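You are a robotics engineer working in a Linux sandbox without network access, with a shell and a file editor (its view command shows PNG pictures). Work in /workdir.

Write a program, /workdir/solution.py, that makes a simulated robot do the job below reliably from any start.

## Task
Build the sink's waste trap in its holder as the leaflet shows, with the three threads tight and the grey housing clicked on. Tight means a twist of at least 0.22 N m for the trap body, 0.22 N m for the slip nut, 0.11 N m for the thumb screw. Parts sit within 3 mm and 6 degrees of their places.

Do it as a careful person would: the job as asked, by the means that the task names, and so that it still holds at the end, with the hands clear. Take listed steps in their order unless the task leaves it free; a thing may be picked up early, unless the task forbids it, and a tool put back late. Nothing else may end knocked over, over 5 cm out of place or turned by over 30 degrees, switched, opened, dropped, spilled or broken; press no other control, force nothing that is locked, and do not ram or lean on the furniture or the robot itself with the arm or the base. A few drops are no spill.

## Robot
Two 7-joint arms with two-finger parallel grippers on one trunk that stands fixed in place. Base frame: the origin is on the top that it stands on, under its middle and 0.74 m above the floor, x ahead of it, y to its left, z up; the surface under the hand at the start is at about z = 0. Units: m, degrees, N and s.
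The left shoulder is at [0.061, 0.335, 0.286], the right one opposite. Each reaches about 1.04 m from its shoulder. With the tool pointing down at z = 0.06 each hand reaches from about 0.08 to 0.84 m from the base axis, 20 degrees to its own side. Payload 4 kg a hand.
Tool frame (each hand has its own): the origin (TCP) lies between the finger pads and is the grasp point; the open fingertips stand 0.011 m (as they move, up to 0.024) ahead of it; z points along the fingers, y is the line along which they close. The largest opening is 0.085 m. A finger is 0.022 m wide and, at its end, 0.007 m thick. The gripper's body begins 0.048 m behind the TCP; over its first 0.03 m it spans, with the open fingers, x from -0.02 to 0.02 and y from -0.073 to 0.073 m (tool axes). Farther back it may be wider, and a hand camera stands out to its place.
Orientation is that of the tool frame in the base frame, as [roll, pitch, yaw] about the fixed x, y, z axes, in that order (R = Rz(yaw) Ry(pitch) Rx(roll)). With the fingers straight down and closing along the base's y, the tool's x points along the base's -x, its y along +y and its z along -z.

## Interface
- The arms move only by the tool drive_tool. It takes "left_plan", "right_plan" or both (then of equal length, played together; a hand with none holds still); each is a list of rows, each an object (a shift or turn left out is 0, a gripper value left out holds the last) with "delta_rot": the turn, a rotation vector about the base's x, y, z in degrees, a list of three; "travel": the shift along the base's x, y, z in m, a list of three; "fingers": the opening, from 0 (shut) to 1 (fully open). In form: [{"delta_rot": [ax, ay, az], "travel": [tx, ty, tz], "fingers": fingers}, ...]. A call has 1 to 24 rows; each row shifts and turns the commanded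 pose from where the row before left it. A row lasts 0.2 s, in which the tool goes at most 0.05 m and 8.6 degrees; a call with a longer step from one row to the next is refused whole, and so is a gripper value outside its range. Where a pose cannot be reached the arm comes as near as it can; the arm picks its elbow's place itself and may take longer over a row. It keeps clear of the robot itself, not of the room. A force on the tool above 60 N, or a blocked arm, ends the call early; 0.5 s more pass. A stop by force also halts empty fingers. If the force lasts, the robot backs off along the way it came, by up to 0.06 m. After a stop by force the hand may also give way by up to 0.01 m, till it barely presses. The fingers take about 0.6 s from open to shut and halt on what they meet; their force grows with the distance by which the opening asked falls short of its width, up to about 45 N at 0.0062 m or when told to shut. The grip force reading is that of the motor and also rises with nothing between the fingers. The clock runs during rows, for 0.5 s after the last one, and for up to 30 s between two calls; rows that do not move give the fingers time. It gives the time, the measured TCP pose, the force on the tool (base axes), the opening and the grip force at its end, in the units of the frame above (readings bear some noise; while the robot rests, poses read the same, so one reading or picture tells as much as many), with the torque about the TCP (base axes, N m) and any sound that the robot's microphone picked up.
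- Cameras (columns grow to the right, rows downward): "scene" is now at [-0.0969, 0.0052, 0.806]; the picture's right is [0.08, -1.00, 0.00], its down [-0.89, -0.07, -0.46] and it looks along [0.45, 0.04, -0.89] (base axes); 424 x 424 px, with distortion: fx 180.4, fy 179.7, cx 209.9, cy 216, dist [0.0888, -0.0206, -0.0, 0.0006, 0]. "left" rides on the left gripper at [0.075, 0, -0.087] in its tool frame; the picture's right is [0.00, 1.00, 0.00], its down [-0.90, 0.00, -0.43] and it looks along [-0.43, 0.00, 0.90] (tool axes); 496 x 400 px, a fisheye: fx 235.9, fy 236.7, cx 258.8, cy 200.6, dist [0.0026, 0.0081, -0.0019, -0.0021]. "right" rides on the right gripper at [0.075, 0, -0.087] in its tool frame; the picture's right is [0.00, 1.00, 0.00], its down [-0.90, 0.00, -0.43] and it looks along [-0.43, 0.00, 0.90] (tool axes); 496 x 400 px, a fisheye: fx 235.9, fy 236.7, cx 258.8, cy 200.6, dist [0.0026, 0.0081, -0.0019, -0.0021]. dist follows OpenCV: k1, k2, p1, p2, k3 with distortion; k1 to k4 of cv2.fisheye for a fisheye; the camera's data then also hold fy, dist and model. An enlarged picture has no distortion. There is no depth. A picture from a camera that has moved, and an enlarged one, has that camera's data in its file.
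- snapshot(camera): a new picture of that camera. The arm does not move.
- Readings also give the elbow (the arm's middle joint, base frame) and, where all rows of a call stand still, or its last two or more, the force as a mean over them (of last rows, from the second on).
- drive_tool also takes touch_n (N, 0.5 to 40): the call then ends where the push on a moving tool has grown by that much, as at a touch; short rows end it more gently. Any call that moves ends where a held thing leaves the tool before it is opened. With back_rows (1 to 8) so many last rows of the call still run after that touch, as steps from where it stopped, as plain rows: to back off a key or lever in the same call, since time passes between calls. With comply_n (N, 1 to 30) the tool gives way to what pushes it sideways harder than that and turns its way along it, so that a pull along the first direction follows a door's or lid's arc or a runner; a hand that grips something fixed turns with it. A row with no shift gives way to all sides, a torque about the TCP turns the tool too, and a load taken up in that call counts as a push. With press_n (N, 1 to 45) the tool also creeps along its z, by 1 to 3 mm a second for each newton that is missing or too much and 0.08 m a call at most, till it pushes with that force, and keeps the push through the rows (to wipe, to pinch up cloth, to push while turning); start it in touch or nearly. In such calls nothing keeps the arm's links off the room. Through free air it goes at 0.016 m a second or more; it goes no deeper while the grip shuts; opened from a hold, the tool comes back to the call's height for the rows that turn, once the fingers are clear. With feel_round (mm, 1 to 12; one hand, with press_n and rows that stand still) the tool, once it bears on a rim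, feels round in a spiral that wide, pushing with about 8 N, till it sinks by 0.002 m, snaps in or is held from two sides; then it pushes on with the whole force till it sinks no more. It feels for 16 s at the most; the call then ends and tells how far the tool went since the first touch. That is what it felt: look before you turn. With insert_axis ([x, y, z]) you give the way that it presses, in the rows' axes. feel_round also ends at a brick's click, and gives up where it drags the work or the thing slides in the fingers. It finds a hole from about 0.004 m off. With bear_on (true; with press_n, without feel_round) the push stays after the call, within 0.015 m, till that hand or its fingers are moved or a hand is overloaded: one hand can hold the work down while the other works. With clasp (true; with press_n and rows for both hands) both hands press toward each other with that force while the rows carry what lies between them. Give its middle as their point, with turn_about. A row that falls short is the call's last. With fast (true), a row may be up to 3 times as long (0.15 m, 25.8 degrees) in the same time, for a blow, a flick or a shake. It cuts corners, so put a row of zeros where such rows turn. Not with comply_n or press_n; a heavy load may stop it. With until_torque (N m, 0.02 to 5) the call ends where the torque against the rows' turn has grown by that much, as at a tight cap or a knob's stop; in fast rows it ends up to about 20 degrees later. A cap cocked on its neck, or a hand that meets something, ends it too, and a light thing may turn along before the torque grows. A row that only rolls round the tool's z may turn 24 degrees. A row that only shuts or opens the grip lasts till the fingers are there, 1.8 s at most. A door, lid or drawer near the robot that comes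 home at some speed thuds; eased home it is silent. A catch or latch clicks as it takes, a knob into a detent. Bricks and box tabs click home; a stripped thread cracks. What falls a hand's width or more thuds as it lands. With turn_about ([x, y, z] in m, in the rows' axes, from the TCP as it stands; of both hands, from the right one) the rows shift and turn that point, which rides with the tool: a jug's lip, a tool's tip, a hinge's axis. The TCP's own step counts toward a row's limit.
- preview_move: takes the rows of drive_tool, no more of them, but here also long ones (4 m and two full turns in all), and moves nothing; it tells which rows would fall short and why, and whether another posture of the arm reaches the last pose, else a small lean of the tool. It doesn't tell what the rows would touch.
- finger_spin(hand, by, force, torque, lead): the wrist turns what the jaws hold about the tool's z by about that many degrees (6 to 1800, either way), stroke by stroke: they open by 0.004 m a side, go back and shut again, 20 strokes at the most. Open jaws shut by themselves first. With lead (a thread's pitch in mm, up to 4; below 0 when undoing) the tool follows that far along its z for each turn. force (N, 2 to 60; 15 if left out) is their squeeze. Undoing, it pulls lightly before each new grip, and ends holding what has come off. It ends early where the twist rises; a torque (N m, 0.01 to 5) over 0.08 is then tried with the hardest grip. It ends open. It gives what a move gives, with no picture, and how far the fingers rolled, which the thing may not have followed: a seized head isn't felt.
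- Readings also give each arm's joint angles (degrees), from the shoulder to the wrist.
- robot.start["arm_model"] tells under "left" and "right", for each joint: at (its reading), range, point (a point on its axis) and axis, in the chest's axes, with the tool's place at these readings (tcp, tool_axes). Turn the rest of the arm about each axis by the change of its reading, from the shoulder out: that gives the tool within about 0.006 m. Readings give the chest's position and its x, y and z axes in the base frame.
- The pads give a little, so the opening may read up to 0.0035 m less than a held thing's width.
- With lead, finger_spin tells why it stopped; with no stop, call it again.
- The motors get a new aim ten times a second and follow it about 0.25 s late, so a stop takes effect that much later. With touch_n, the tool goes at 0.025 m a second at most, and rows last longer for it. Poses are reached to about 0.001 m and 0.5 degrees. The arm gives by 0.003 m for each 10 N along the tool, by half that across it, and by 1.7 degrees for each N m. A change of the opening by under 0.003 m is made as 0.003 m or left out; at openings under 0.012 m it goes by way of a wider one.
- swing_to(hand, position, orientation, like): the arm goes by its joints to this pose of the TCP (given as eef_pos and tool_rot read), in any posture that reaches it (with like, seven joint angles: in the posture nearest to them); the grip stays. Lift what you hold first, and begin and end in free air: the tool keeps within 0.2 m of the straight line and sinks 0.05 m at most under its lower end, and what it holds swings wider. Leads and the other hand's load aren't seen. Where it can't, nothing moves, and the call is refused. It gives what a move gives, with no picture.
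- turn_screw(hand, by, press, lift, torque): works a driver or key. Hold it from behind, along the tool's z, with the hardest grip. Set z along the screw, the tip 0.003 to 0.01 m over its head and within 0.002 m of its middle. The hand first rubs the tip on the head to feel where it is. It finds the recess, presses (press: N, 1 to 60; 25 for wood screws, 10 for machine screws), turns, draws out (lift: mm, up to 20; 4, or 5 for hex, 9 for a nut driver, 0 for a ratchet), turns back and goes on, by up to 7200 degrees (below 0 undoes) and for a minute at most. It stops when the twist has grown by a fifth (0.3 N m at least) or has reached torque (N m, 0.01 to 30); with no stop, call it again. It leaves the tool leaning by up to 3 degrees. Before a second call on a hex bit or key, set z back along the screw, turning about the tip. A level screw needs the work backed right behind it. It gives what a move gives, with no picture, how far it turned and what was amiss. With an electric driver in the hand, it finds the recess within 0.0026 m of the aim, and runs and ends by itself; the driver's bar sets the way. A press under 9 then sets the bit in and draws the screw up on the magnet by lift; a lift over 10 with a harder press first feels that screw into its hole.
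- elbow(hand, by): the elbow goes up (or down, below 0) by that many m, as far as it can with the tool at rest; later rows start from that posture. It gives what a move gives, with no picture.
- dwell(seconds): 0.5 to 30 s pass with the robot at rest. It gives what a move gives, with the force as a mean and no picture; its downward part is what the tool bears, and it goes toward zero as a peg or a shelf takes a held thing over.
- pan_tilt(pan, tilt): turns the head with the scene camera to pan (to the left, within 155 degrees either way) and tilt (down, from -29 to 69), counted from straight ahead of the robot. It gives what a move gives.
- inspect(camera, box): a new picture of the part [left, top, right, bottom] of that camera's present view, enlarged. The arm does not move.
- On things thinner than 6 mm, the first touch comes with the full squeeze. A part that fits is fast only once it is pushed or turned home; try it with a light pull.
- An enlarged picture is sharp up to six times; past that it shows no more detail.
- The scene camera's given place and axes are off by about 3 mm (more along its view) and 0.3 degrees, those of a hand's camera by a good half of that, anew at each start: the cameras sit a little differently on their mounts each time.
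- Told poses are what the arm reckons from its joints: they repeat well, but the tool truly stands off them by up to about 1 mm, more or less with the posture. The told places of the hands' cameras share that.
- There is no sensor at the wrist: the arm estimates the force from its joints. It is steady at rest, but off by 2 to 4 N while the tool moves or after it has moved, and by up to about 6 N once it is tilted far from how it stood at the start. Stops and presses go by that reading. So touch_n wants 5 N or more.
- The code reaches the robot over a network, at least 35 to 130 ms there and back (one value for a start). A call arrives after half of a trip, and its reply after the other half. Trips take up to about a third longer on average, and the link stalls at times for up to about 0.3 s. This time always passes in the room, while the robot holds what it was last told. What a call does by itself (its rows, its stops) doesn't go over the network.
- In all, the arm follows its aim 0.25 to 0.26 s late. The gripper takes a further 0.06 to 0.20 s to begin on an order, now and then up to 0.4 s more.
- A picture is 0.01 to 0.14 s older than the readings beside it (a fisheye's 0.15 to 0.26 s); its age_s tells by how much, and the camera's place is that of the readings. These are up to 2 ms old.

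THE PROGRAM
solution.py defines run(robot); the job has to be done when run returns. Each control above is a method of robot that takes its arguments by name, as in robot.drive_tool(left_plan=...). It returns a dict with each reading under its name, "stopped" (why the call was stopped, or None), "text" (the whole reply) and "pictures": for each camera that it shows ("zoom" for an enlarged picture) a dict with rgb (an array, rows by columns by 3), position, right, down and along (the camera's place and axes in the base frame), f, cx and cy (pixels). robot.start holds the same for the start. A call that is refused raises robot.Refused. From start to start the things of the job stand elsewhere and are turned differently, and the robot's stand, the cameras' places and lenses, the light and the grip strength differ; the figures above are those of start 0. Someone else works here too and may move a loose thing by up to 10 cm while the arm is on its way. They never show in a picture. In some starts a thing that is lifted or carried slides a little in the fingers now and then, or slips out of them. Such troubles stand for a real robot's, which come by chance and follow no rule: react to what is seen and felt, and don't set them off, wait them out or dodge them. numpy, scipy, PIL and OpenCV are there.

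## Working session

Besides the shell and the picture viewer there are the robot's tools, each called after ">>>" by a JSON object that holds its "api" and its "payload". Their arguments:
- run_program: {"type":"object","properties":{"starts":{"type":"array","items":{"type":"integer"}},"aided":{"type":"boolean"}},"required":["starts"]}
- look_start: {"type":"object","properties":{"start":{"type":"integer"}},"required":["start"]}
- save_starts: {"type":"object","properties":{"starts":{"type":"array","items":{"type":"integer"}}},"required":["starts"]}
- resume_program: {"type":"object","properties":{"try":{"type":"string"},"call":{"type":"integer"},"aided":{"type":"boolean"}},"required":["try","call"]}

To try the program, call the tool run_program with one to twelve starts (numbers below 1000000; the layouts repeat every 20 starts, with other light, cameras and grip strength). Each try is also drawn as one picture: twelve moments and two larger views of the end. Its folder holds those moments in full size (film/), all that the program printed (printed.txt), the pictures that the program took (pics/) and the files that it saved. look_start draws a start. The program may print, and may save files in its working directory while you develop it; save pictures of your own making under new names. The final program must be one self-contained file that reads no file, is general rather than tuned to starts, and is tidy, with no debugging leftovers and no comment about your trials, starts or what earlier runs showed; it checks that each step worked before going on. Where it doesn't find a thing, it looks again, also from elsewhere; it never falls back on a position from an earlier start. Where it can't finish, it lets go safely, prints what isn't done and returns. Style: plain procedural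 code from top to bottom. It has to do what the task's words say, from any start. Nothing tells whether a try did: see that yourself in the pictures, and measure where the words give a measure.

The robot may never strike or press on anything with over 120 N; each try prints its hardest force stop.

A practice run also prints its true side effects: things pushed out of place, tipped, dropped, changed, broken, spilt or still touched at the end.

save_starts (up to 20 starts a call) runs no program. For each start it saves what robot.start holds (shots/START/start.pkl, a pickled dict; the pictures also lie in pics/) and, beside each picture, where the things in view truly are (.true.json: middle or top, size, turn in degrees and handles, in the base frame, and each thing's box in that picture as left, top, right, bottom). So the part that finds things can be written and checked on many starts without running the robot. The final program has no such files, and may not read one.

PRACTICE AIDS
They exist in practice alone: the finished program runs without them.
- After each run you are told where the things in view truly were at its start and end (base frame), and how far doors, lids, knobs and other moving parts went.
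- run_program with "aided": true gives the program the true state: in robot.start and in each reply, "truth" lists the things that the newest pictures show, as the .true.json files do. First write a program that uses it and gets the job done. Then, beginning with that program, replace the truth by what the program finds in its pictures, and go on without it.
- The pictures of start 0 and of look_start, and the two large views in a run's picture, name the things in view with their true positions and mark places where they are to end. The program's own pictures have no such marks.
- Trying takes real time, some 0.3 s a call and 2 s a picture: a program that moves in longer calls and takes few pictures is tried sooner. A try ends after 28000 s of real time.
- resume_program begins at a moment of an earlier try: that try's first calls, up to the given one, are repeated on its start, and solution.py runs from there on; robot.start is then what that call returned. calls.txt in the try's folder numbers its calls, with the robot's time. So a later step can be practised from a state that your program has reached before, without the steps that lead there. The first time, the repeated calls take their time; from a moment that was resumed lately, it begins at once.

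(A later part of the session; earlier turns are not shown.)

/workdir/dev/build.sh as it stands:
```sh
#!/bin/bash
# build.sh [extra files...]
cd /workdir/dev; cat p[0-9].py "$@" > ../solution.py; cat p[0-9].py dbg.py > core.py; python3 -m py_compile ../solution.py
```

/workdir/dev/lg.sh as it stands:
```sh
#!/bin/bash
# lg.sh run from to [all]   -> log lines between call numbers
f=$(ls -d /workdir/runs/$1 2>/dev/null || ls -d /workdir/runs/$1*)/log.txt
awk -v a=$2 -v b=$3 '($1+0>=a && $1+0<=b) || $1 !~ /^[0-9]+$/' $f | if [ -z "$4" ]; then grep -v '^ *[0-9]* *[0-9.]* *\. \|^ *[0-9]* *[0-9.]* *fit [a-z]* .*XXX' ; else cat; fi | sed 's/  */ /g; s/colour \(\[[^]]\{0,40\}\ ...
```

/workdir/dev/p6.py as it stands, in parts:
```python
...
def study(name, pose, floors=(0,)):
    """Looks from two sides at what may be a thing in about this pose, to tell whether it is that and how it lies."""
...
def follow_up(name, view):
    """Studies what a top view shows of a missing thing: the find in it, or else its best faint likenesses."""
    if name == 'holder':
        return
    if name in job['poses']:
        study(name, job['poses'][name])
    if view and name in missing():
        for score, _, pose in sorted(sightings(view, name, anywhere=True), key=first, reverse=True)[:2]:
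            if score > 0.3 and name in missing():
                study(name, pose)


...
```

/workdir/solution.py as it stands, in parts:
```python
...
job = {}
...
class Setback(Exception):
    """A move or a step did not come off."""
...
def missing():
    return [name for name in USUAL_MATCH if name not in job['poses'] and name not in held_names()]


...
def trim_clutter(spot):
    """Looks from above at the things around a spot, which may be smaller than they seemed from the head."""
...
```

```bash
cd /workdir/dev; cat p5.py
```

```text
# ---------------------------------------------------------------- finding things

CELL = 1.25 * MM
TALLEST = 0.15
LOOKOUTS = ((0.14, 0.55), (0.2, 0.02), (0.36, 0.28), (0.38, -0.12), (0.2, -0.3), (0.06, 0.17), (0.06, -0.17),
            (0.45, 0.55), (0.45, -0.45), (0.12, -0.58), (0.58, 0.1))


def top_view(views, low, high, cell=CELL):
    """Pictures from one place, redrawn as a camera there would see the table if it looked straight down."""
    eye = views[-1]['pose'][:3, 3]
    xs, ys = np.arange(high[0], low[0], -cell), np.arange(high[1], low[1], -cell)
    table = np.dstack([*np.meshgrid(xs, ys, indexing='ij'), np.zeros((len(xs), len(ys)))])
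    total, weight = np.zeros(table.shape, np.float32), np.zeros(table.shape[:2], np.float32)
    for view in views:
        pixels = project(view, table).astype(np.float32)
        inset = np.minimum(pixels, np.array(view['rgb'].shape[1::-1]) - 1 - pixels).min(2)
        share = np.clip(inset, 0, 20) * (view['f'][0] / 500) ** 4
        total += cv2.remap(view['rgb'], pixels, None, cv2.INTER_CUBIC) * share[..., None]
        weight += share
    return {'pose': frame(eye, np.c_[-Y, -X, -Z]), 'f': np.full(2, eye[2] / cell), 'model': None, 'dist': None,
            'middle': (high - eye[:2])[::-1] / cell, 'rgb': np.clip(total / (weight[..., None] + 1e-9), 0, 255),
            'shown': weight > 0, 'sharp': weight > 5, 'table': table, 'cell': cell, 'boxes': ()}


def tones(rgb):
    """Brightness, redness and yellowness, all as logarithms."""
    r, g, b = np.moveaxis(np.log(rgb + 6), -1, 0)
    return np.stack([(r + g + b) / 3, r - g, g - b], -1)


def against_table(view):
    """The view's tones less those of the bare table, which are fitted as a smooth surface."""
    tone = tones(cv2.GaussianBlur(view['rgb'], (0, 0), 0.8))
    coarse, shown = tone[::8, ::8], view['shown'][::8, ::8]
    x, y, _ = np.moveaxis(view['table'][::8, ::8], -1, 0)
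    wood = shown & (coarse[..., 1] > 0.03) & (coarse[..., 2] > 0.12) & (x > 0) & (x < 0.42)
    table = usual = np.median(coarse[wood], 0)
    x, y = x - x[wood].mean(), y - y[wood].mean()
    terms = np.dstack([x ** 0, x, y, x * x, x * y, y * y]).reshape(-1, 6)
    for _ in range(4):
        miss = (coarse - table) / (0.3, 0.05, 0.08)
        weighted = terms.T * (np.exp(-(miss ** 2).sum(2)) * shown).ravel()
        normal = weighted @ terms + np.diag([0, 1, 1, 3, 3, 3]) * 3
        factors = np.linalg.solve(normal, weighted @ (coarse - usual).reshape(-1, 3))
        table = usual + (terms @ factors).reshape(coarse.shape)
    return tone - cv2.resize(table.astype(np.float32), tone.shape[1::-1])


def disc(view, radius):
    return cv2.getStructuringElement(cv2.MORPH_ELLIPSE, (2 * round(radius / view['cell']) + 1,) * 2)


def shadow_of(view, balls):
    """The part of a top view that these balls cover."""
    cover = np.zeros(view['shown'].shape, np.uint8)
    balls = balls[view['pose'][2, 3] - balls[:, 2] > 2.5 * balls[:, 3]]
    for ball, pixel in zip(balls, project(view, balls[:, :3])):
        radius = ball[3] / MM * pixels_per_mm(view, ball[:3]) * 1.15
        cv2.circle(cover, pixel.round().astype(int).tolist(), int(radius) + 1, 1, -1)
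    return cover.astype(bool)


def post_balls(posts):
    rods = [rod((x, y, bottom), (x, y, top), radius) for x, y, radius, bottom, top in posts]
    return np.vstack([np.zeros((0, 4)), *rods])


def read_table(view):
    """Adds to a top view where it shows the robot, and where anything else than the bare table."""
    view['tones'] = against_table(view)
    bright, red, yellow = np.moveaxis(view['tones'], -1, 0)
    hue = np.hypot(red / 0.085, (yellow - 0.15 * np.minimum(bright, 0)) / 0.13)
    view['oddness'] = np.max([hue, bright / -0.7, bright / 0.45], 0) * view['shown']
    things = view['oddness'] > 1
    view['things'] = things.astype(np.float32)
    robot = [body_balls(hand) for hand in HANDS] + [post_balls(fixed_posts()[fixed_posts()[:, 4] < 0.35])]
    view['robot'] = shadow_of(view, np.vstack(robot))
    view['shore'] = cv2.distanceTransform((things | ~view['shown']).astype(np.uint8), cv2.DIST_L2, 3)
    return view


def likeness(view, shade):
    """For each pixel, how near its colour is to this shade."""
    if shade not in view:
        middle, spread = np.array(SHADES[shade], np.float32)
        near = np.exp(-0.5 * (((view['tones'] - middle) / spread) ** 2).sum(2))
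        view[shade] = cv2.dilate(near * view.get('shown', True), np.ones((2, 2)))
    return view[shade]


def skin_points(view, name, pose):
    """Points spread evenly over what the view shows of the part's main solid."""
    corners, eye = SOLIDS[name][0]['corners'], view['pose'][:3, 3]
    points, areas = [], []
    for a, b in zip(corners, np.roll(corners, -1, 0)):
        out = unit(np.array([b[1] - a[1], a[0] - b[0]]))
        for radius, height in line_points(a, b, 0.012)[0] + 0.3 * MM * out:
            ring = ring_points(radius, height, 16)[0]
            normals = (unit(ring * [1, 1, 0]) * out[0] + out[1] * Z) @ pose[:3, :3].T
            facing = (normals * unit(eye - apply(pose, ring))).sum(1) * (normals[:, 2] > -0.1)
            points.append(ring)
            areas.append(np.maximum(facing, 0) * (1.3 + normals[:, 2]) * radius * min(norm(b - a), 0.012))
    points, areas = np.vstack(points), np.concatenate(areas)
    areas = np.cumsum(areas * unhidden(apply(pose, points), eye, [(name, pose)], ()))
    return points[np.searchsorted(areas, (np.arange(32) + 0.5) / 32 * areas[-1])]


def attitudes(name):
    """The poses in which a part may rest over the origin: as it is laid out, or else any way."""
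    handled = name in job['handled']
    if name in RINGS:
        leans = (22, range(0, 360, 45)), (55, range(0, 360, 30)), (88, range(0, 180, 15))
        leaning = [on_table(name, turn(about_z(yaw)[:, 1], tilt), 0) for tilt, yaws in leans for yaw in yaws]
        return [frame(RAIL * Z)] + [frame(), *leaning] * handled
    standing = [frame(axes=about_z(yaw)) for yaw in YAWS.get(name, [0])]
    if name in FOOTPRINTS or not (handled or name in ('body', 'screw')):
        return standing
    lying = [on_table(name, about_y(slant) @ about_z(roll), 0) for roll in ((79, -79) if name == 'body' else (0,))
             for slant in SLANTS.get(name, (90,))[:1 + handled]]
    lying = [frame(axes=about_z(yaw)) @ pose for yaw in range(0, 360, 15) for pose in lying]
    inverted = [pose @ on_table(name, about_y(180), 0) for pose in standing if name not in END_MARKS]
    return lying + handled * (inverted + standing * (name != 'screw'))


def resting_freedoms(name, pose):
    if abs(pose[2, 2]) > (0.7 if name in RINGS else 0.9):
        return slides(X, Y) + (tilts(Z) if name in YAWS else [])
    return slides(X, Y) + (tilts(Z, pose[:3, 2]) if name == 'body' else tilts(Z))


def colour_match(view, name, pose, shifts):
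    pixels = project(view, apply(pose, skin_points(view, name, pose)) + shifts[:, None])
    colour = sample(likeness(view, COLOURS[name]), pixels).mean(1)
    if name == 'holder':
        pixels = project(view, apply(pose, ring_points(0.039, 0.012, 24)[0]) + shifts[:, None])
        colour *= np.minimum(3 * sample(likeness(view, 'brown'), pixels).mean(1), 1)
    return colour


def outline(view, name, pose):
    """The convex outline of the part in a view, in pixels."""
    return cv2.convexHull(project(view, rim_points(name, pose)).astype(np.float32))[:, 0]


def share_around(view, mask, name, pose, shifts):
    """How much of the picture just around the part lies in a mask."""
    corners, middle = outline(view, name, pose), middle_of(name, pose)
    ends = np.roll(corners, -1, 0)
    lengths = np.cumsum(np.linalg.norm(ends - corners, axis=1))
    marks = (np.arange(24) + 0.5) / 24 * lengths[-1]
    k = np.searchsorted(lengths, marks)
    along = unit(ends - corners)[k]
    halo = ends[k] - along * (lengths[k] - marks)[:, None]
    halo += np.c_[along[:, 1], -along[:, 0]] * 6 * pixels_per_mm(view, middle * [1, 1, 0])
    moves = project(view, middle + shifts) - project(view, middle)
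    return sample(mask, halo + moves[:, None]).mean(1)


def match(view, name, pose, shifts, blur):
    """How well colour, edges and surroundings fit the part at each of these shifts."""
    crowded = share_around(view, view['things'], name, pose, shifts)
    scores = np.sqrt(colour_match(view, name, pose, shifts)) * (1 - 0.7 * crowded)
    best = np.argsort(-scores)[:400]
    edges = np.zeros(len(shifts))
    edges[best] = edge_match(view, name, pose, shifts[best], blur, spacing=4 * MM)
    return scores * edges


def judged(view, name, pose):
    """A pose near this one that matches the top view best, as (score, name, pose)."""
    pose = refine([view], name, pose, resting_freedoms(name, pose), slack=3.0)[1]
    if name == 'holder':
        pose = frame(pose[:3, 3], about_z(wrap(heading(pose[:3, 0]), 60)))
    return match(view, name, pose, np.zeros((1, 3)), 1.0)[0] / USUAL_MATCH[name], name, pose


def covered(view, margin):
    """The part of a top view that the known things cover."""
    cover = np.zeros(view['shown'].shape, np.uint8)
    for name, pose in job['poses'].items():
        if name in FOOTPRINTS:
            cover |= shadow_of(view, post_balls(part_posts(name, pose)))
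        else:
            cv2.fillConvexPoly(cover, outline(view, name, pose).round().astype(np.int32), 1)
    return cv2.dilate(cover, disc(view, margin)).astype(bool)


def sightings(view, name, anywhere=False):
    """The places where the top view may show the part, as (score, name, pose); anywhere, also on other things."""
    size = 2 * round(radius_of(name) / view['cell']) + 1
    known = covered(view, 3 * MM) & (not anywhere)
    share = cv2.blur(likeness(view, COLOURS[name]) * ~known, (size, size))
    hidden = cv2.erode(view['robot'].astype(np.uint8), disc(view, 0.025)) | known | ~view['sharp']
    likely = (share > LEAST_SHARE.get(name, 0.17)) & (view['shore'] * view['cell'] < 0.04) & (hidden == 0)
    step = 2 if name == 'screw' else 3
    spots = view['table'][::step, ::step].reshape(-1, 3)
    pixels = project(view, spots + min(height_of(name) / 2, 0.028) * Z)
    spots = spots[(sample(likely.astype(np.float32), pixels) > 0.5) & in_picture(view, pixels) & (spots[:, 0] < 0.68)]
    taken = [(*place[:2], 0.015) for doubted, place in job['doubts'] if doubted == name]
    for x, y, radius in taken + list(job['bystanders'][:, :3]) * (name in job['last_seen']):
        spots = spots[np.hypot(spots[:, 0] - x, spots[:, 1] - y) > radius]
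    patches = np.unique((spots / 0.2).round(), axis=0, return_inverse=True)[1].ravel()
    rough = []
    for patch in np.unique(patches):
        middle = spots[patches == patch].mean(0)
        for attitude in attitudes(name):
            pose, shifts = shifted(attitude, middle), spots[patches == patch] - middle
            scores = match(view, name, pose, shifts, 1.7)
            rough += [(scores[k], shifted(pose, shifts[k])) for k in np.argsort(-scores)[:40:3]]
    chosen = []
    for _, pose in sorted(rough, key=first, reverse=True):
        if len(chosen) < 6 and all(norm((pose - p)[:3] * [0.02, 0.02, 0.02, 1]) > 0.012 for p in chosen):
            chosen.append(pose)
    return [judged(view, name, pose) for pose in chosen]


def identify(view):
    """Looks in a top view for everything whose place is not known; the surest finds come first."""
    for least, later in ((0.8, ['tube', 'screw']), (0.56, ['tube', 'screw']), (0.56, [])):
        found = [option for name in missing() if name not in later for option in sightings(view, name)]
        for score, name, pose in sorted(found, key=first, reverse=True):
            if score > least and name in missing() and thing_of_its_own(view, name, pose, score):
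                job['poses'][name] = pose
                job['unproven'].add(name)


def thing_of_its_own(view, name, pose, score):
    """Whether a find is more than a known thing seen again; a sure one may stand in front of another."""
    known = np.vstack([fixed_posts(), *[part_posts(*thing) for thing in job['poses'].items()]])
    in_front = score > 0.7 and gap_to_posts(part_balls(name, pose), known) > 0
    return share_under(view, covered(view, MM), name, pose) < (0.65 if in_front else 0.4)


def share_under(view, mask, name, pose):
    return sample(mask.astype(np.float32), project(view, apply(pose, skin_points(view, name, pose)))).mean()


def missing():
    return [name for name in USUAL_MATCH if name not in job['poses'] and name not in held_names()]


def rail_posts():
    """The thin rest of the rings, which lies along the line through them."""
    places = [job['poses'][name][:3, 3] for name in RINGS if name in job['poses'] and name not in job['handled']]
    if len(places) == 3:
        along = unit(places[2] - places[0])
        line = np.linspace(places[0] - 0.027 * along, places[2] + 0.027 * along, 22)
        job['rail'] = np.array([(x, y, 0.011, 0, RAIL) for x, y, _ in line])
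    return job['rail']


def printed_sheets(view):
    """Where a top view shows the leaflets on their stands, by their print, and all that lies behind them."""
    def box(depth, width):
        return np.ones((int(depth / view['cell']) | 1, int(width / view['cell']) | 1), np.uint8)

    ink = cv2.morphologyEx(view['tones'][..., 0], cv2.MORPH_BLACKHAT, box(0, 0.016)) > 0.12
    ink = cv2.morphologyEx((ink & ~view['known']).astype(np.uint8), cv2.MORPH_OPEN, box(4 * MM, 0))
    text = cv2.morphologyEx(ink * (view['table'][..., 0] > 0.38), cv2.MORPH_CLOSE, box(0.02, 0.15))
    sheets = cv2.dilate(cv2.morphologyEx(text, cv2.MORPH_OPEN, box(0.11, 0.24)), box(0.012, 0.03))
    return np.maximum.accumulate(sheets[::-1], 0)[::-1]


def strange_things(view):
    """Where a top view shows any thing; where one that is neither known nor a mere shadow; and how large that is."""
    view['known'] = view.get('known', view['robot']) | covered(view, 6 * MM) | shadow_of(view, post_balls(rail_posts()))
    view['sheets'] = printed_sheets(view)
    things = np.maximum(cv2.morphologyEx(view['things'], cv2.MORPH_OPEN, disc(view, 2.5 * MM)), view['sheets'])
    things = cv2.morphologyEx(things, cv2.MORPH_CLOSE, disc(view, 6 * MM)).astype(np.uint8)
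    _, holes, sizes, _ = cv2.connectedComponentsWithStats(1 - things)
    things |= (sizes[:, cv2.CC_STAT_AREA] * view['cell'] ** 2 < 0.004)[holes]
    patches = ndimage.label(cv2.morphologyEx(things * ~view['known'], cv2.MORPH_OPEN, disc(view, 5 * MM)))[0]
    plain = cv2.erode((view['oddness'] > 1.45).astype(np.uint8), disc(view, 2.5 * MM))
    sizes = np.sqrt(np.bincount(patches.ravel())[patches]) * view['cell']
    real = np.isin(patches, np.setdiff1d(patches[plain > 0], 0)) & (sizes > 0.014)
    return things, real.astype(np.uint8), sizes


def wall_posts(back):
    """The sill and the window behind the table."""
    return np.array([(back + depth, y, 0.1, 0, top) for depth, top in ((0.1, 0.18), (0.2, 1.0))
                     for y in np.arange(-0.9, 0.91, 0.06)])


def greatest_heights(view, things, feet):
    """How tall a thing on each of these spots can be, if it is to stay within what the view shows of things."""
    room = (cv2.dilate(things, disc(view, 4 * MM)) | ~view['shown']).astype(np.float32)
    heights = np.arange(0.006, 0.28, 0.006)
    filled = sample(room, project(view, feet[:, None] + heights[:, None] * Z)) > 0.5
    return 0.006 + 0.006 * np.cumprod(filled, axis=1).sum(1)


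def clutter_in(view):
    """Whatever else is on the table, as posts that are as tall as the picture allows.

    A large sheet is a leaflet on its stand, which slopes away from its near edge up to the wall.
    """
    things, strange, sizes = strange_things(view)
    large = cv2.morphologyEx(strange * (likeness(view, 'blue') < 0.1), cv2.MORPH_OPEN, disc(view, 0.05))
    leaflet = cv2.dilate(large | view['sheets'], disc(view, 0.025)) > 0
    x = view['table'][..., 0]
    near_edge = np.maximum.accumulate(np.where(strange | view['sheets'], -1, x)[::-1], 0)[::-1]
    tallest = np.where(leaflet, 0.008 + 1.75 * (x - near_edge), np.minimum(3 * sizes, TALLEST))
    inland = cv2.distanceTransform(strange, cv2.DIST_L2, 3) * view['cell']
    back = x[view['sheets'] > 0].min(initial=0.53) + 0.19
    posts = [wall_posts(back)]
    for step, zone in ((7, inland < 0.04), (28, inland > 0.03)):
        cells = (strange * zone * (x > 0) * (x < back + 0.02))[::step, ::step] > 0
        feet = view['table'][::step, ::step][cells]
        tops = np.minimum(greatest_heights(view, things, feet), tallest[::step, ::step][cells])
        size = np.full(len(feet), 0.75 * step * view['cell'])
        posts.append(np.c_[feet[:, :2], size, 0 * size, tops])
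    return np.vstack(posts)


def held_names():
    return [grip['name'] for grip in job['load'].values()]


def recheck(view):
    """Forgets the loose things that a top view shows to have left their places."""
    for name, pose in list(job['poses'].items()):
        if name != 'holder' and not in_trap(name):
            del job['poses'][name]
            hidden = share_under(view, covered(view, MM) | view['robot'] | ~view['sharp'], name, pose) > 0.3
            if hidden or judged(view, name, pose)[0] > 0.5:
                job['poses'][name] = pose
            else:
                job['last_seen'][name] = pose[:3, 3]


def survey():
    """Looks the whole table over with the head camera."""
    for hand in HANDS:
        park(hand)
    act('pan_tilt', pan=0, tilt=63)
    wide = snapshot('scene')
    job['head_axes'] = wide['told'][:3, :3]
    tiles = [enlarge('scene', [(x + a, y + b, 0) for a in (-0.21, 0.21) for b in (-0.2, 0.2)], wide)
             for x in (0.1, 0.48) for y in (-0.46, -0.1, 0.26, 0.6)]
    view = job['overview'] = read_table(top_view([wide, *tiles], np.array([-0.15, -0.85]), np.array([0.85, 0.9])))
    recheck(view)
    identify(view)
    job['clutter'] = clutter_in(view)
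    return view


def visit(hands, tools):
    """Takes an empty hand to the first of these tool poses that has room; gives that hand, or None."""
    for tool in tools:
        for hand in hands:
            room, joints = posture(hand, [tool], tool_balls(hand), obstacles(), joints_of(hand))
            if room > 0.01 and hand not in job['load']:
                travel(hand, joints, tool)
                return hand
    return None


def look_from_above(spot, heights, back=0.0):
    """Takes a hand's camera over a spot of the table, or that far back from it; gives that hand, or None."""
    tools = [frame([*spot[:2], height] - downward(yaw) @ (CAMERA_MOUNT - back * X), downward(yaw))
             for height in heights for yaw in (0, 45, -45, 90, -90, 135, -135, 180)]
    return visit(sorted(HANDS, key=lambda h: norm((shoulder(h) - spot)[:2])), tools)


def look_down(spot):
    """Looks at a piece of the table with a hand camera, for what the head cannot see; gives the view, if any."""
    spot = np.array([*spot[:2], 0])
    hand = look_from_above(spot, (0.42,))
    if not hand:
        return None
    views = [snapshot(hand), enlarge(hand, [spot + (a, b, 0) for a in (-0.2, 0.2) for b in (-0.2, 0.2)])]
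    view = read_table(top_view(views, spot[:2] - 0.33, spot[:2] + 0.33))
    view['sharp'] &= np.abs(view['table'] - spot).max(2) < 0.23
    identify(view)
    job['clutter'] = clutter_in(job['overview'])
    return view


def trim_clutter(spot):
    """Looks from above at the things around a spot, which may be smaller than they seemed from the head."""
    view = look_down(spot)
    near = np.abs(job['clutter'][:, :2] - spot[:2]).max(1) < 0.15
    if view and near.any():
        tops = greatest_heights(view, strange_things(view)[0], job['clutter'][near, :3] * [1, 1, 0])
        job['clutter'][near, 4] = np.minimum(job['clutter'][near, 4], tops)
```

```bash
cd /workdir/dev; W=200 ./lg.sh 074_start305 0 60 | head -50;  W=170 ./lg.sh 074_start305 530 640 | grep -v '\. ' | grep 'found\|missing\|fit\|> study\|> search\|survey\|!!' | head -50
```

```text
 4 16.7 > get_bearings 
 4 16.7 > search holder
 4 16.7 > survey 
 14 18.1 found housing [208.2 326.7 0.0] tilt 0.0 yaw 0
 14 18.1 found holder [248.0 107.5 0.0] tilt 0.0 yaw -0
 14 18.1 found seal [180.3 250.4 9.0] tilt 0.0 yaw 0
 14 18.1 found washer [266.0 247.1 9.0] tilt 0.0 yaw 0
 14 18.1 found nut [131.9 140.1 0.0] tilt 0.0 yaw 0
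 14 18.1 found gasket [350.9 243.4 9.0] tilt 0.0 yaw 0
 14 18.1 found cup [191.4 -97.0 0.0] tilt 0.0 yaw 0
 14 18.1 found strainer [124.0 43.7 0.0] tilt 0.0 yaw 0
 14 18.1 found body [301.6 -52.2 28.5] tilt 90.3 yaw 112
 14 18.1 found block [186.4 422.4 0.0] tilt 0.0 yaw -0
 14 18.1 found tube [45.4 112.7 0.0] tilt 0.0 yaw 0
 14 18.1 found screw [381.6 -318.6 10.1] tilt 90.0 yaw 168
 14 18.1 missing ['pipe']
 14 18.1 > look_down 
 18 56.8 found pipe [50.6 454.2 0.0] tilt 0.0 yaw 0
 18 56.8 missing []
 18 56.8 > calibrate left
 22 64.8 fit1 holder q=0.84 [248.9 100.7 -0.1] tilt 0.0 yaw -0 
 25 68.1 fit1 holder q=0.85 [249.0 100.9 0.1] tilt 0.0 yaw 0 
 28 82.3 fit1 holder q=0.89 [247.6 101.1 -0.1] tilt 0.0 yaw 0 
 31 85.6 fit1 holder q=0.89 [247.6 101.0 -0.2] tilt 0.0 yaw -0 
 34 93.9 fit1 holder q=0.90 [247.9 99.7 0.1] tilt 0.0 yaw 0 
 37 97.2 fit1 holder q=0.90 [248.3 99.9 -0.0] tilt 0.0 yaw 0 
 37 97.2 < calibrate [248.2 100.5 0.0] tilt 0.0 yaw 0 mounts [-0.3 0.6 0.2][ 0.03 -0.05 -0.05] [0.0 0.0 0.0][0. 0. 0.] 
 37 97.2 > calibrate right
 44 114.8 fit1 holder q=0.80 [248.2 102.3 1.7] tilt 0.0 yaw 0 
 47 117.7 fit1 holder q=0.82 [247.8 102.4 1.4] tilt 0.0 yaw 0 
 50 126.0 fit1 holder q=0.88 [245.6 99.9 0.9] tilt 0.0 yaw 0 
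 53 128.9 fit1 holder q=0.88 [245.2 99.8 0.9] tilt 0.0 yaw 0 
 56 143.2 fit1 holder q=0.90 [248.8 98.6 1.2] tilt 0.0 yaw 0 
 59 146.2 fit1 holder q=0.90 [248.6 99.1 1.2] tilt 0.0 yaw 0 
 59 146.2 < calibrate [247.3 100.3 0.0] tilt 0.0 yaw 0 mounts [-0.3 0.6 0.2][ 0.03 -0.05 -0.05] [0.7 0.7 1.9][-0.17 -0.06 -0.04] 
 59 146.2 > install cup
 59 146.2 > pick_up cup left lean 0 w 56.5 room 25.0
 541 1230.5 fit2 screw q=0.23 [461.0 -82.0 11.2] tilt 90.1 yaw -8 | TRUE [91.0 248.0 10.0] tilt 90 yaw 132.0 z [0.0 20.0] err [349.6 -331.6 1.1]
 541 1230.5 > study screw 
 548 1262.1 fit2 screw q=0.28 [466.1 -343.1 10.3] tilt 88.9 yaw 180 | TRUE [91.0 248.0 10.0] tilt 90 yaw 132.0 z [0.0 20.0] err [354.6 -591.2 0.7]
 548 1262.1 > survey 
 559 1273.2 found screw [234.7 464.7 10.1] tilt 90.0 yaw 152
 559 1273.2 missing []
 559 1273.2 > study screw 
 565 1292.9 fit2 screw q=0.13 [205.3 471.4 5.3] tilt 79.3 yaw -90 | TRUE [91.0 248.0 10.0] tilt 90 yaw 132.0 z [0.0 20.0] err [114.4 203.3 -0.9]
 565 1292.9 > study screw 
 574 1327.8 fit2 screw q=0.41 [267.0 57.8 37.9] tilt 84.2 yaw 179 | TRUE [91.0 248.0 10.0] tilt 90 yaw 132.0 z [0.0 20.0] err [155.6 -190.3 29.9]
 574 1327.8 > study screw 
 584 1348.8 fit2 screw q=0.32 [271.6 45.7 19.4] tilt 99.3 yaw 1 | TRUE [91.0 248.0 10.0] tilt 90 yaw 132.0 z [0.0 20.0] err [160.4 -202.8 6.1]
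 590 1366.4 missing ['screw']
 590 1366.4 > study screw 
 593 1371.5 fit1 screw q=0.14 [63.8 392.0 5.9] tilt 86.3 yaw 13 | TRUE [91.0 248.0 10.0] tilt 90 yaw 132.0 z [0.0 20.0] err [-7.2 148.1 -2.8]
 593 1371.5 > study screw 
 596 1376.7 fit1 screw q=0.25 [95.5 324.2 11.4] tilt 85.7 yaw 131 | TRUE [91.0 248.0 10.0] tilt 90 yaw 132.0 z [0.0 20.0] err [-7.8 92.5 2.9]
 600 1393.6 found screw [111.0 205.0 10.1] tilt 90.0 yaw 108
 600 1393.6 missing []
 600 1393.6 > study screw 
 615 1437.8 fit2 screw q=0.53 [76.7 263.6 9.6] tilt 90.3 yaw 130 | TRUE [91.0 248.0 10.0] tilt 90 yaw 132.0 z [0.0 20.0] err [-0.4 0.5 -0.6]
 619 1444.7 fit1 screw q=0.70 [76.5 264.3 9.6] tilt 90.3 yaw 129 | TRUE [91.0 248.0 10.0] tilt 90 yaw 132.0 z [0.0 20.0] err [-0.9 1.0 -0.6]
 634 1480.1 fit1 block q=0.72 [187.8 415.5 0.0] tilt 0.0 yaw 1 | TRUE [188.0 415.0 11.0] tilt 0 yaw -90.0 z [0.0 22.0] err [-0.2 0.5 0.0]
```

```bash
cd /workdir/dev; python3 - <<'E'
s=open('p6.py').read()
old="""    study(name, job['poses'][name])
    trim_clutter(place)
    raise Setback(f'no hand can get at the {name}')
"""
new="""    study(name, job['poses'][name])
    if name in missing():
        raise Setback(f'the {name} is not where it was seen')
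    trim_clutter(place)
    raise Setback(f'no hand can get at the {name}')
"""
assert s.count(old)==1
open('p6.py','w').write(s.replace(old,new))
E
echo none > until.txt; ./build.sh; cd ..; awk 'length>120' solution.py | wc -l; grep -n 'open(\|pickle\|truth\|imwrite\|np.load\|np.save' solution.py; grep -n 'print(' solution.py; wc -l solution.py; python3 -m pyflakes solution.py 2>&1 | head; cp solution.py dev/bak/clean_076.py; cat dev/p3.py
```

```text
0
2124:            print(f'While backing off: {trouble}.')
2499:            print(f'Setback: {trouble}.')
2552:    print('Not done: ' + ', '.join(left) + '.' if left else 'The trap is built, tight and clicked on.')
2552 solution.py
python3.13: No module named pyflakes

# ---------------------------------------------------------------- the parts

def polygon_edges(corners):
    corners = np.array(corners, float) * MM
    return list(zip(corners, np.roll(corners, -1, 0)))


OUTLET = frame([0, 0, 0.0375], turn(Y, 90))
SOLIDS = {
    'holder': [solid([(22, 12), (30, 12), (30, 23), (22, 23)], faint=(0, 1, 3)),
               solid([(22, 10), (60, 10), (60, 11), (22, 11)], faint=(0, 1, 2, 3))],
    'block': [solid([(3.5, 20.5), (25, 20.5), (25, 21.5), (3.5, 22)], faint=(0, 1, 2))],
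    'cup': [solid([(0, 0), (18, 0), (18, 11.5), (23.5, 11.5), (27, 17), (28.3, 24), (28.4, 45.1), (24.5, 45.3),
                   (24.8, 60.5), (23.7, 62), (22.1, 62), (21.4, 61.1), (21.4, 16.7), (0, 16.7)],
                  faint=(1, 2, 3, 4, 5, 12))],
    'seal': [solid([(25.8, 0), (27.7, 0), (28.55, 1.1), (28.5, 2.8), (27.7, 3.9), (25.8, 3.9), (24.9, 2.8),
                    (25, 0.8)], faint=(0, 1, 4, 5))],
    'tube': [solid([(12.9, 0), (15.9, 0), (15.95, 59.2), (15.2, 60), (13.7, 60), (12.9, 59.2)])],
    'body': [solid([(25.4, 0), (28.2, 0.6), (28.4, 55), (20, 62), (20.2, 81.9), (16.4, 82), (16.4, 58), (25, 52)],
                   faint=(6, 7)),
             solid([(12.5, 27), (15.5, 27), (15.5, 61), (12.5, 61)], faint=(0, 1), pose=OUTLET)],
    'pipe': [solid([(12.9, 0), (16.05, 0.8), (16.05, 78), (16.05, 95), (15.2, 96), (13.7, 96), (12.9, 95.2)])],
    'washer': [solid([(16.45, 0.7), (20.05, 1), (19.95, 5.2), (19.2, 6.1), (17.2, 6.1), (16.3, 5.2)],
                     faint=(3, 4))],
    'nut': [solid([(20.6, 0.3), (25.1, 1.2), (24.9, 21.7), (23.15, 24.2), (17.2, 24.2), (16.35, 23.2),
                   (16.4, 20.3), (20.4, 20.3)], faint=(7,))],
    'housing': [solid([(16.6, 0), (19.75, 0.3), (19.8, 20.4), (28.9, 34.5), (28.9, 42.4), (23, 42.5), (22.9, 45),
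                       (22.1, 46), (20.6, 46), (19.8, 45.1), (19.8, 34), (12.7, 21)], faint=(2, 10, 11)),
                solid([(3.3, 22), (6.95, 22), (6.95, 35.5), (6.2, 36.5), (4.1, 36.5), (3.3, 35.5)],
                      faint=(0, 1))],
    'gasket': [solid([(23.45, 0.6), (29.05, 0.9), (28.95, 3.7), (28.2, 4.6), (24.15, 4.6), (23.3, 3.7)],
                     faint=(3, 4))],
    'strainer': [solid([(3.5, 0), (16.2, 0), (19.1, 3), (19.1, 9), (29.35, 9), (29.4, 11.3), (28.65, 12.1),
                        (19.2, 12.1), (15, 3), (3.5, 3)], faint=(0, 3))],
    'screw': [solid([(0, 0), (2, 0), (3, 1.3), (2.9, 16), (6.5, 16.5), (6.4, 26), (10, 27.8), (10.1, 40.1),
                     (9.15, 41), (0, 41)])],
}
STRAIGHT_EDGES = {
    'holder': polygon_edges([about_z(30 + 60 * k) @ [21.4, 0, 23] for k in range(6)]),
    'block': polygon_edges([(-18, -18, 22), (18, -18, 22), (18, 18, 22), (-18, 18, 22)]),
    'block from aside': polygon_edges([about_z(90 * k) @ [17.72, 17.72, 22] for k in range(4)])
    + [MM * np.array([(x, y, 1), (x, y, 21)]) for x in (-17.85, 17.85) for y in (-17.85, 17.85)],
}
SOLIDS.update({'block from aside': SOLIDS['block'], 'outlet': SOLIDS['body'][1:]})
# Edges that tell the ends of a lying tube apart: its two upper lugs, or the rim of the pipe's grey band.
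LUG = ((16, 22), (20.7, 37), (24, 37), (24, 40.3), (16, 40.3))
END_MARKS = {
    'tube': [edge for yaw in (135, -135) for side in (-1.5, 1.5)
             for edge in polygon_edges([about_z(yaw) @ [r, side, z] for r, z in LUG])],
    'pipe': polygon_edges([about_z(yaw) @ [16.05, 0, 78] for yaw in range(130, 231, 10)])[:-1],
}
FOOTPRINTS = {
    'holder': MM * np.array([(0, 0, 30, 23), (0, 0, 43, 12), (0, 56, 15, 8), (0, -56, 15, 8)]
                            + [(x, y, 17, 12) for x in (-29, 29) for y in (-29, 29)]),
    'block': MM * np.array([(x, y, 11, 22) for x in (-9, 9) for y in (-9, 9)]),
}

ORDER = ('cup', 'seal', 'tube', 'body', 'pipe', 'washer', 'nut', 'housing', 'gasket', 'strainer', 'screw')
RINGS = ('seal', 'washer', 'gasket')

RAIL = 0.009
SLANTS = {'tube': (87,), 'housing': (75,), 'screw': (90, 75), 'strainer': ()}
YAWS = {'holder': range(-20, 40, 10), 'block': range(-30, 60, 15), 'body': range(0, 360, 20)}

# Tones against the table's (brightness, redness, yellowness), and how far they may stray.
SHADES = {'white': ((0.35, -0.14, -0.22), (0.3, 0.07, 0.1)), 'grey': ((-0.3, -0.18, -0.3), (0.3, 0.08, 0.12)),
          'steel': ((0.2, -0.16, -0.28), (0.5, 0.08, 0.12)), 'black': ((-1.0, -0.06, -0.18), (0.35, 0.1, 0.15)),
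          'red': ((-0.45, 0.65, -0.12), (0.35, 0.22, 0.15)), 'blue': ((-0.35, -0.5, -0.76), (0.35, 0.16, 0.22)),
          'brown': ((-0.25, 0.12, 0.03), (0.3, 0.05, 0.08))}
COLOURS = {'holder': 'grey', 'block': 'brown', 'cup': 'white', 'seal': 'black', 'tube': 'grey', 'body': 'white',
           'pipe': 'white', 'washer': 'red', 'nut': 'white', 'housing': 'grey', 'gasket': 'blue',
           'strainer': 'steel', 'screw': 'steel'}
LEAST_SHARE = {'seal': 0.07, 'washer': 0.07, 'gasket': 0.07, 'body': 0.35, 'screw': 0.12, 'pipe': 0.08, 'cup': 0.1}
USUAL_MATCH = {'holder': 0.48, 'block': 0.38, 'cup': 0.5, 'seal': 0.6, 'tube': 0.4, 'body': 0.55, 'pipe': 0.46,
               'washer': 0.5, 'nut': 0.6, 'housing': 0.42, 'gasket': 0.6, 'strainer': 0.6, 'screw': 0.3}

# Where the fingers take a part, in mm: its diameter there, the height of the fingertips in a grip
# from above, the height of a leaning grip, and the shoulder that such a grip must clear.
GRIPS = {'cup': (56.5, 20, 34, 0), 'tube': (32, 43.5, 53, 42.5), 'body': (40.3, 63.5, 72, 62.5),
         'pipe': (32, 58, 70, 0), 'nut': (50, 4, 13, 0), 'housing': (57.8, 24, 39, 0),
         'strainer': (58.8, 2.5, 10.5, 0), 'screw': (20.2, 26, 35, 0)}


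def radius_of(name):
    return SOLIDS[name][0]['corners'][:, 0].max()


def height_of(name):
    return SOLIDS[name][0]['corners'][:, 1].max()


def middle_of(name, pose):
    return apply(pose, height_of(name) / 2 * Z)


def rim_points(name, pose):
    rims = [apply(body['pose'], ring_points(r, z, 24)[0]) for body in SOLIDS[name] for r, z in body['corners']]
    return apply(pose, np.vstack(rims))


def outer_sides(body):
    """The rising sides of a solid's profile, as (radius, bottom, top)."""
    ends = zip(body['corners'], np.roll(body['corners'], -1, 0))
    return [(max(r0, r1), z0, z1) for (r0, z0), (r1, z1) in ends if z1 - z0 > 0.9 * MM]


def solid_balls(body, pose):
    balls = []
    for radius, bottom, top in outer_sides(body):
        size = min(radius, 5 * MM)
        inset = min(size, (top - bottom) / 2)
        for z in np.linspace(bottom + inset, top - inset, int((top - bottom) / 0.013) + 1):
            rim = ring_points(radius - size, z, int(radius / (2.2 * MM)) + 1)[0]
            balls.append(np.c_[apply(pose @ body['pose'], rim), np.full(len(rim), size)])
    return np.vstack(balls)


def part_balls(name, pose):
    """A part as balls (x, y, z, radius) under its skin."""
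    return np.vstack([solid_balls(body, pose) for body in SOLIDS[name]])


def part_posts(name, pose):
    """A part as upright cylinders (x, y, radius, bottom, top)."""
    if name in FOOTPRINTS:
        return np.array([(*apply(pose, [x, y, 0])[:2], radius, 0, top) for x, y, radius, top in FOOTPRINTS[name]])
    posts = []
    for body in SOLIDS[name]:
        place = pose @ body['pose']
        if abs(place[2, 2]) > 0.98:
            for radius, bottom, top in outer_sides(body):
                ends = apply(place, [bottom * Z, top * Z])
                posts.append((*ends.mean(0)[:2], radius, *np.sort(ends[:, 2])))
        else:
            posts += [(x, y, radius, z - radius, z + radius) for x, y, z, radius in solid_balls(body, pose)]
    return np.array(posts)
```

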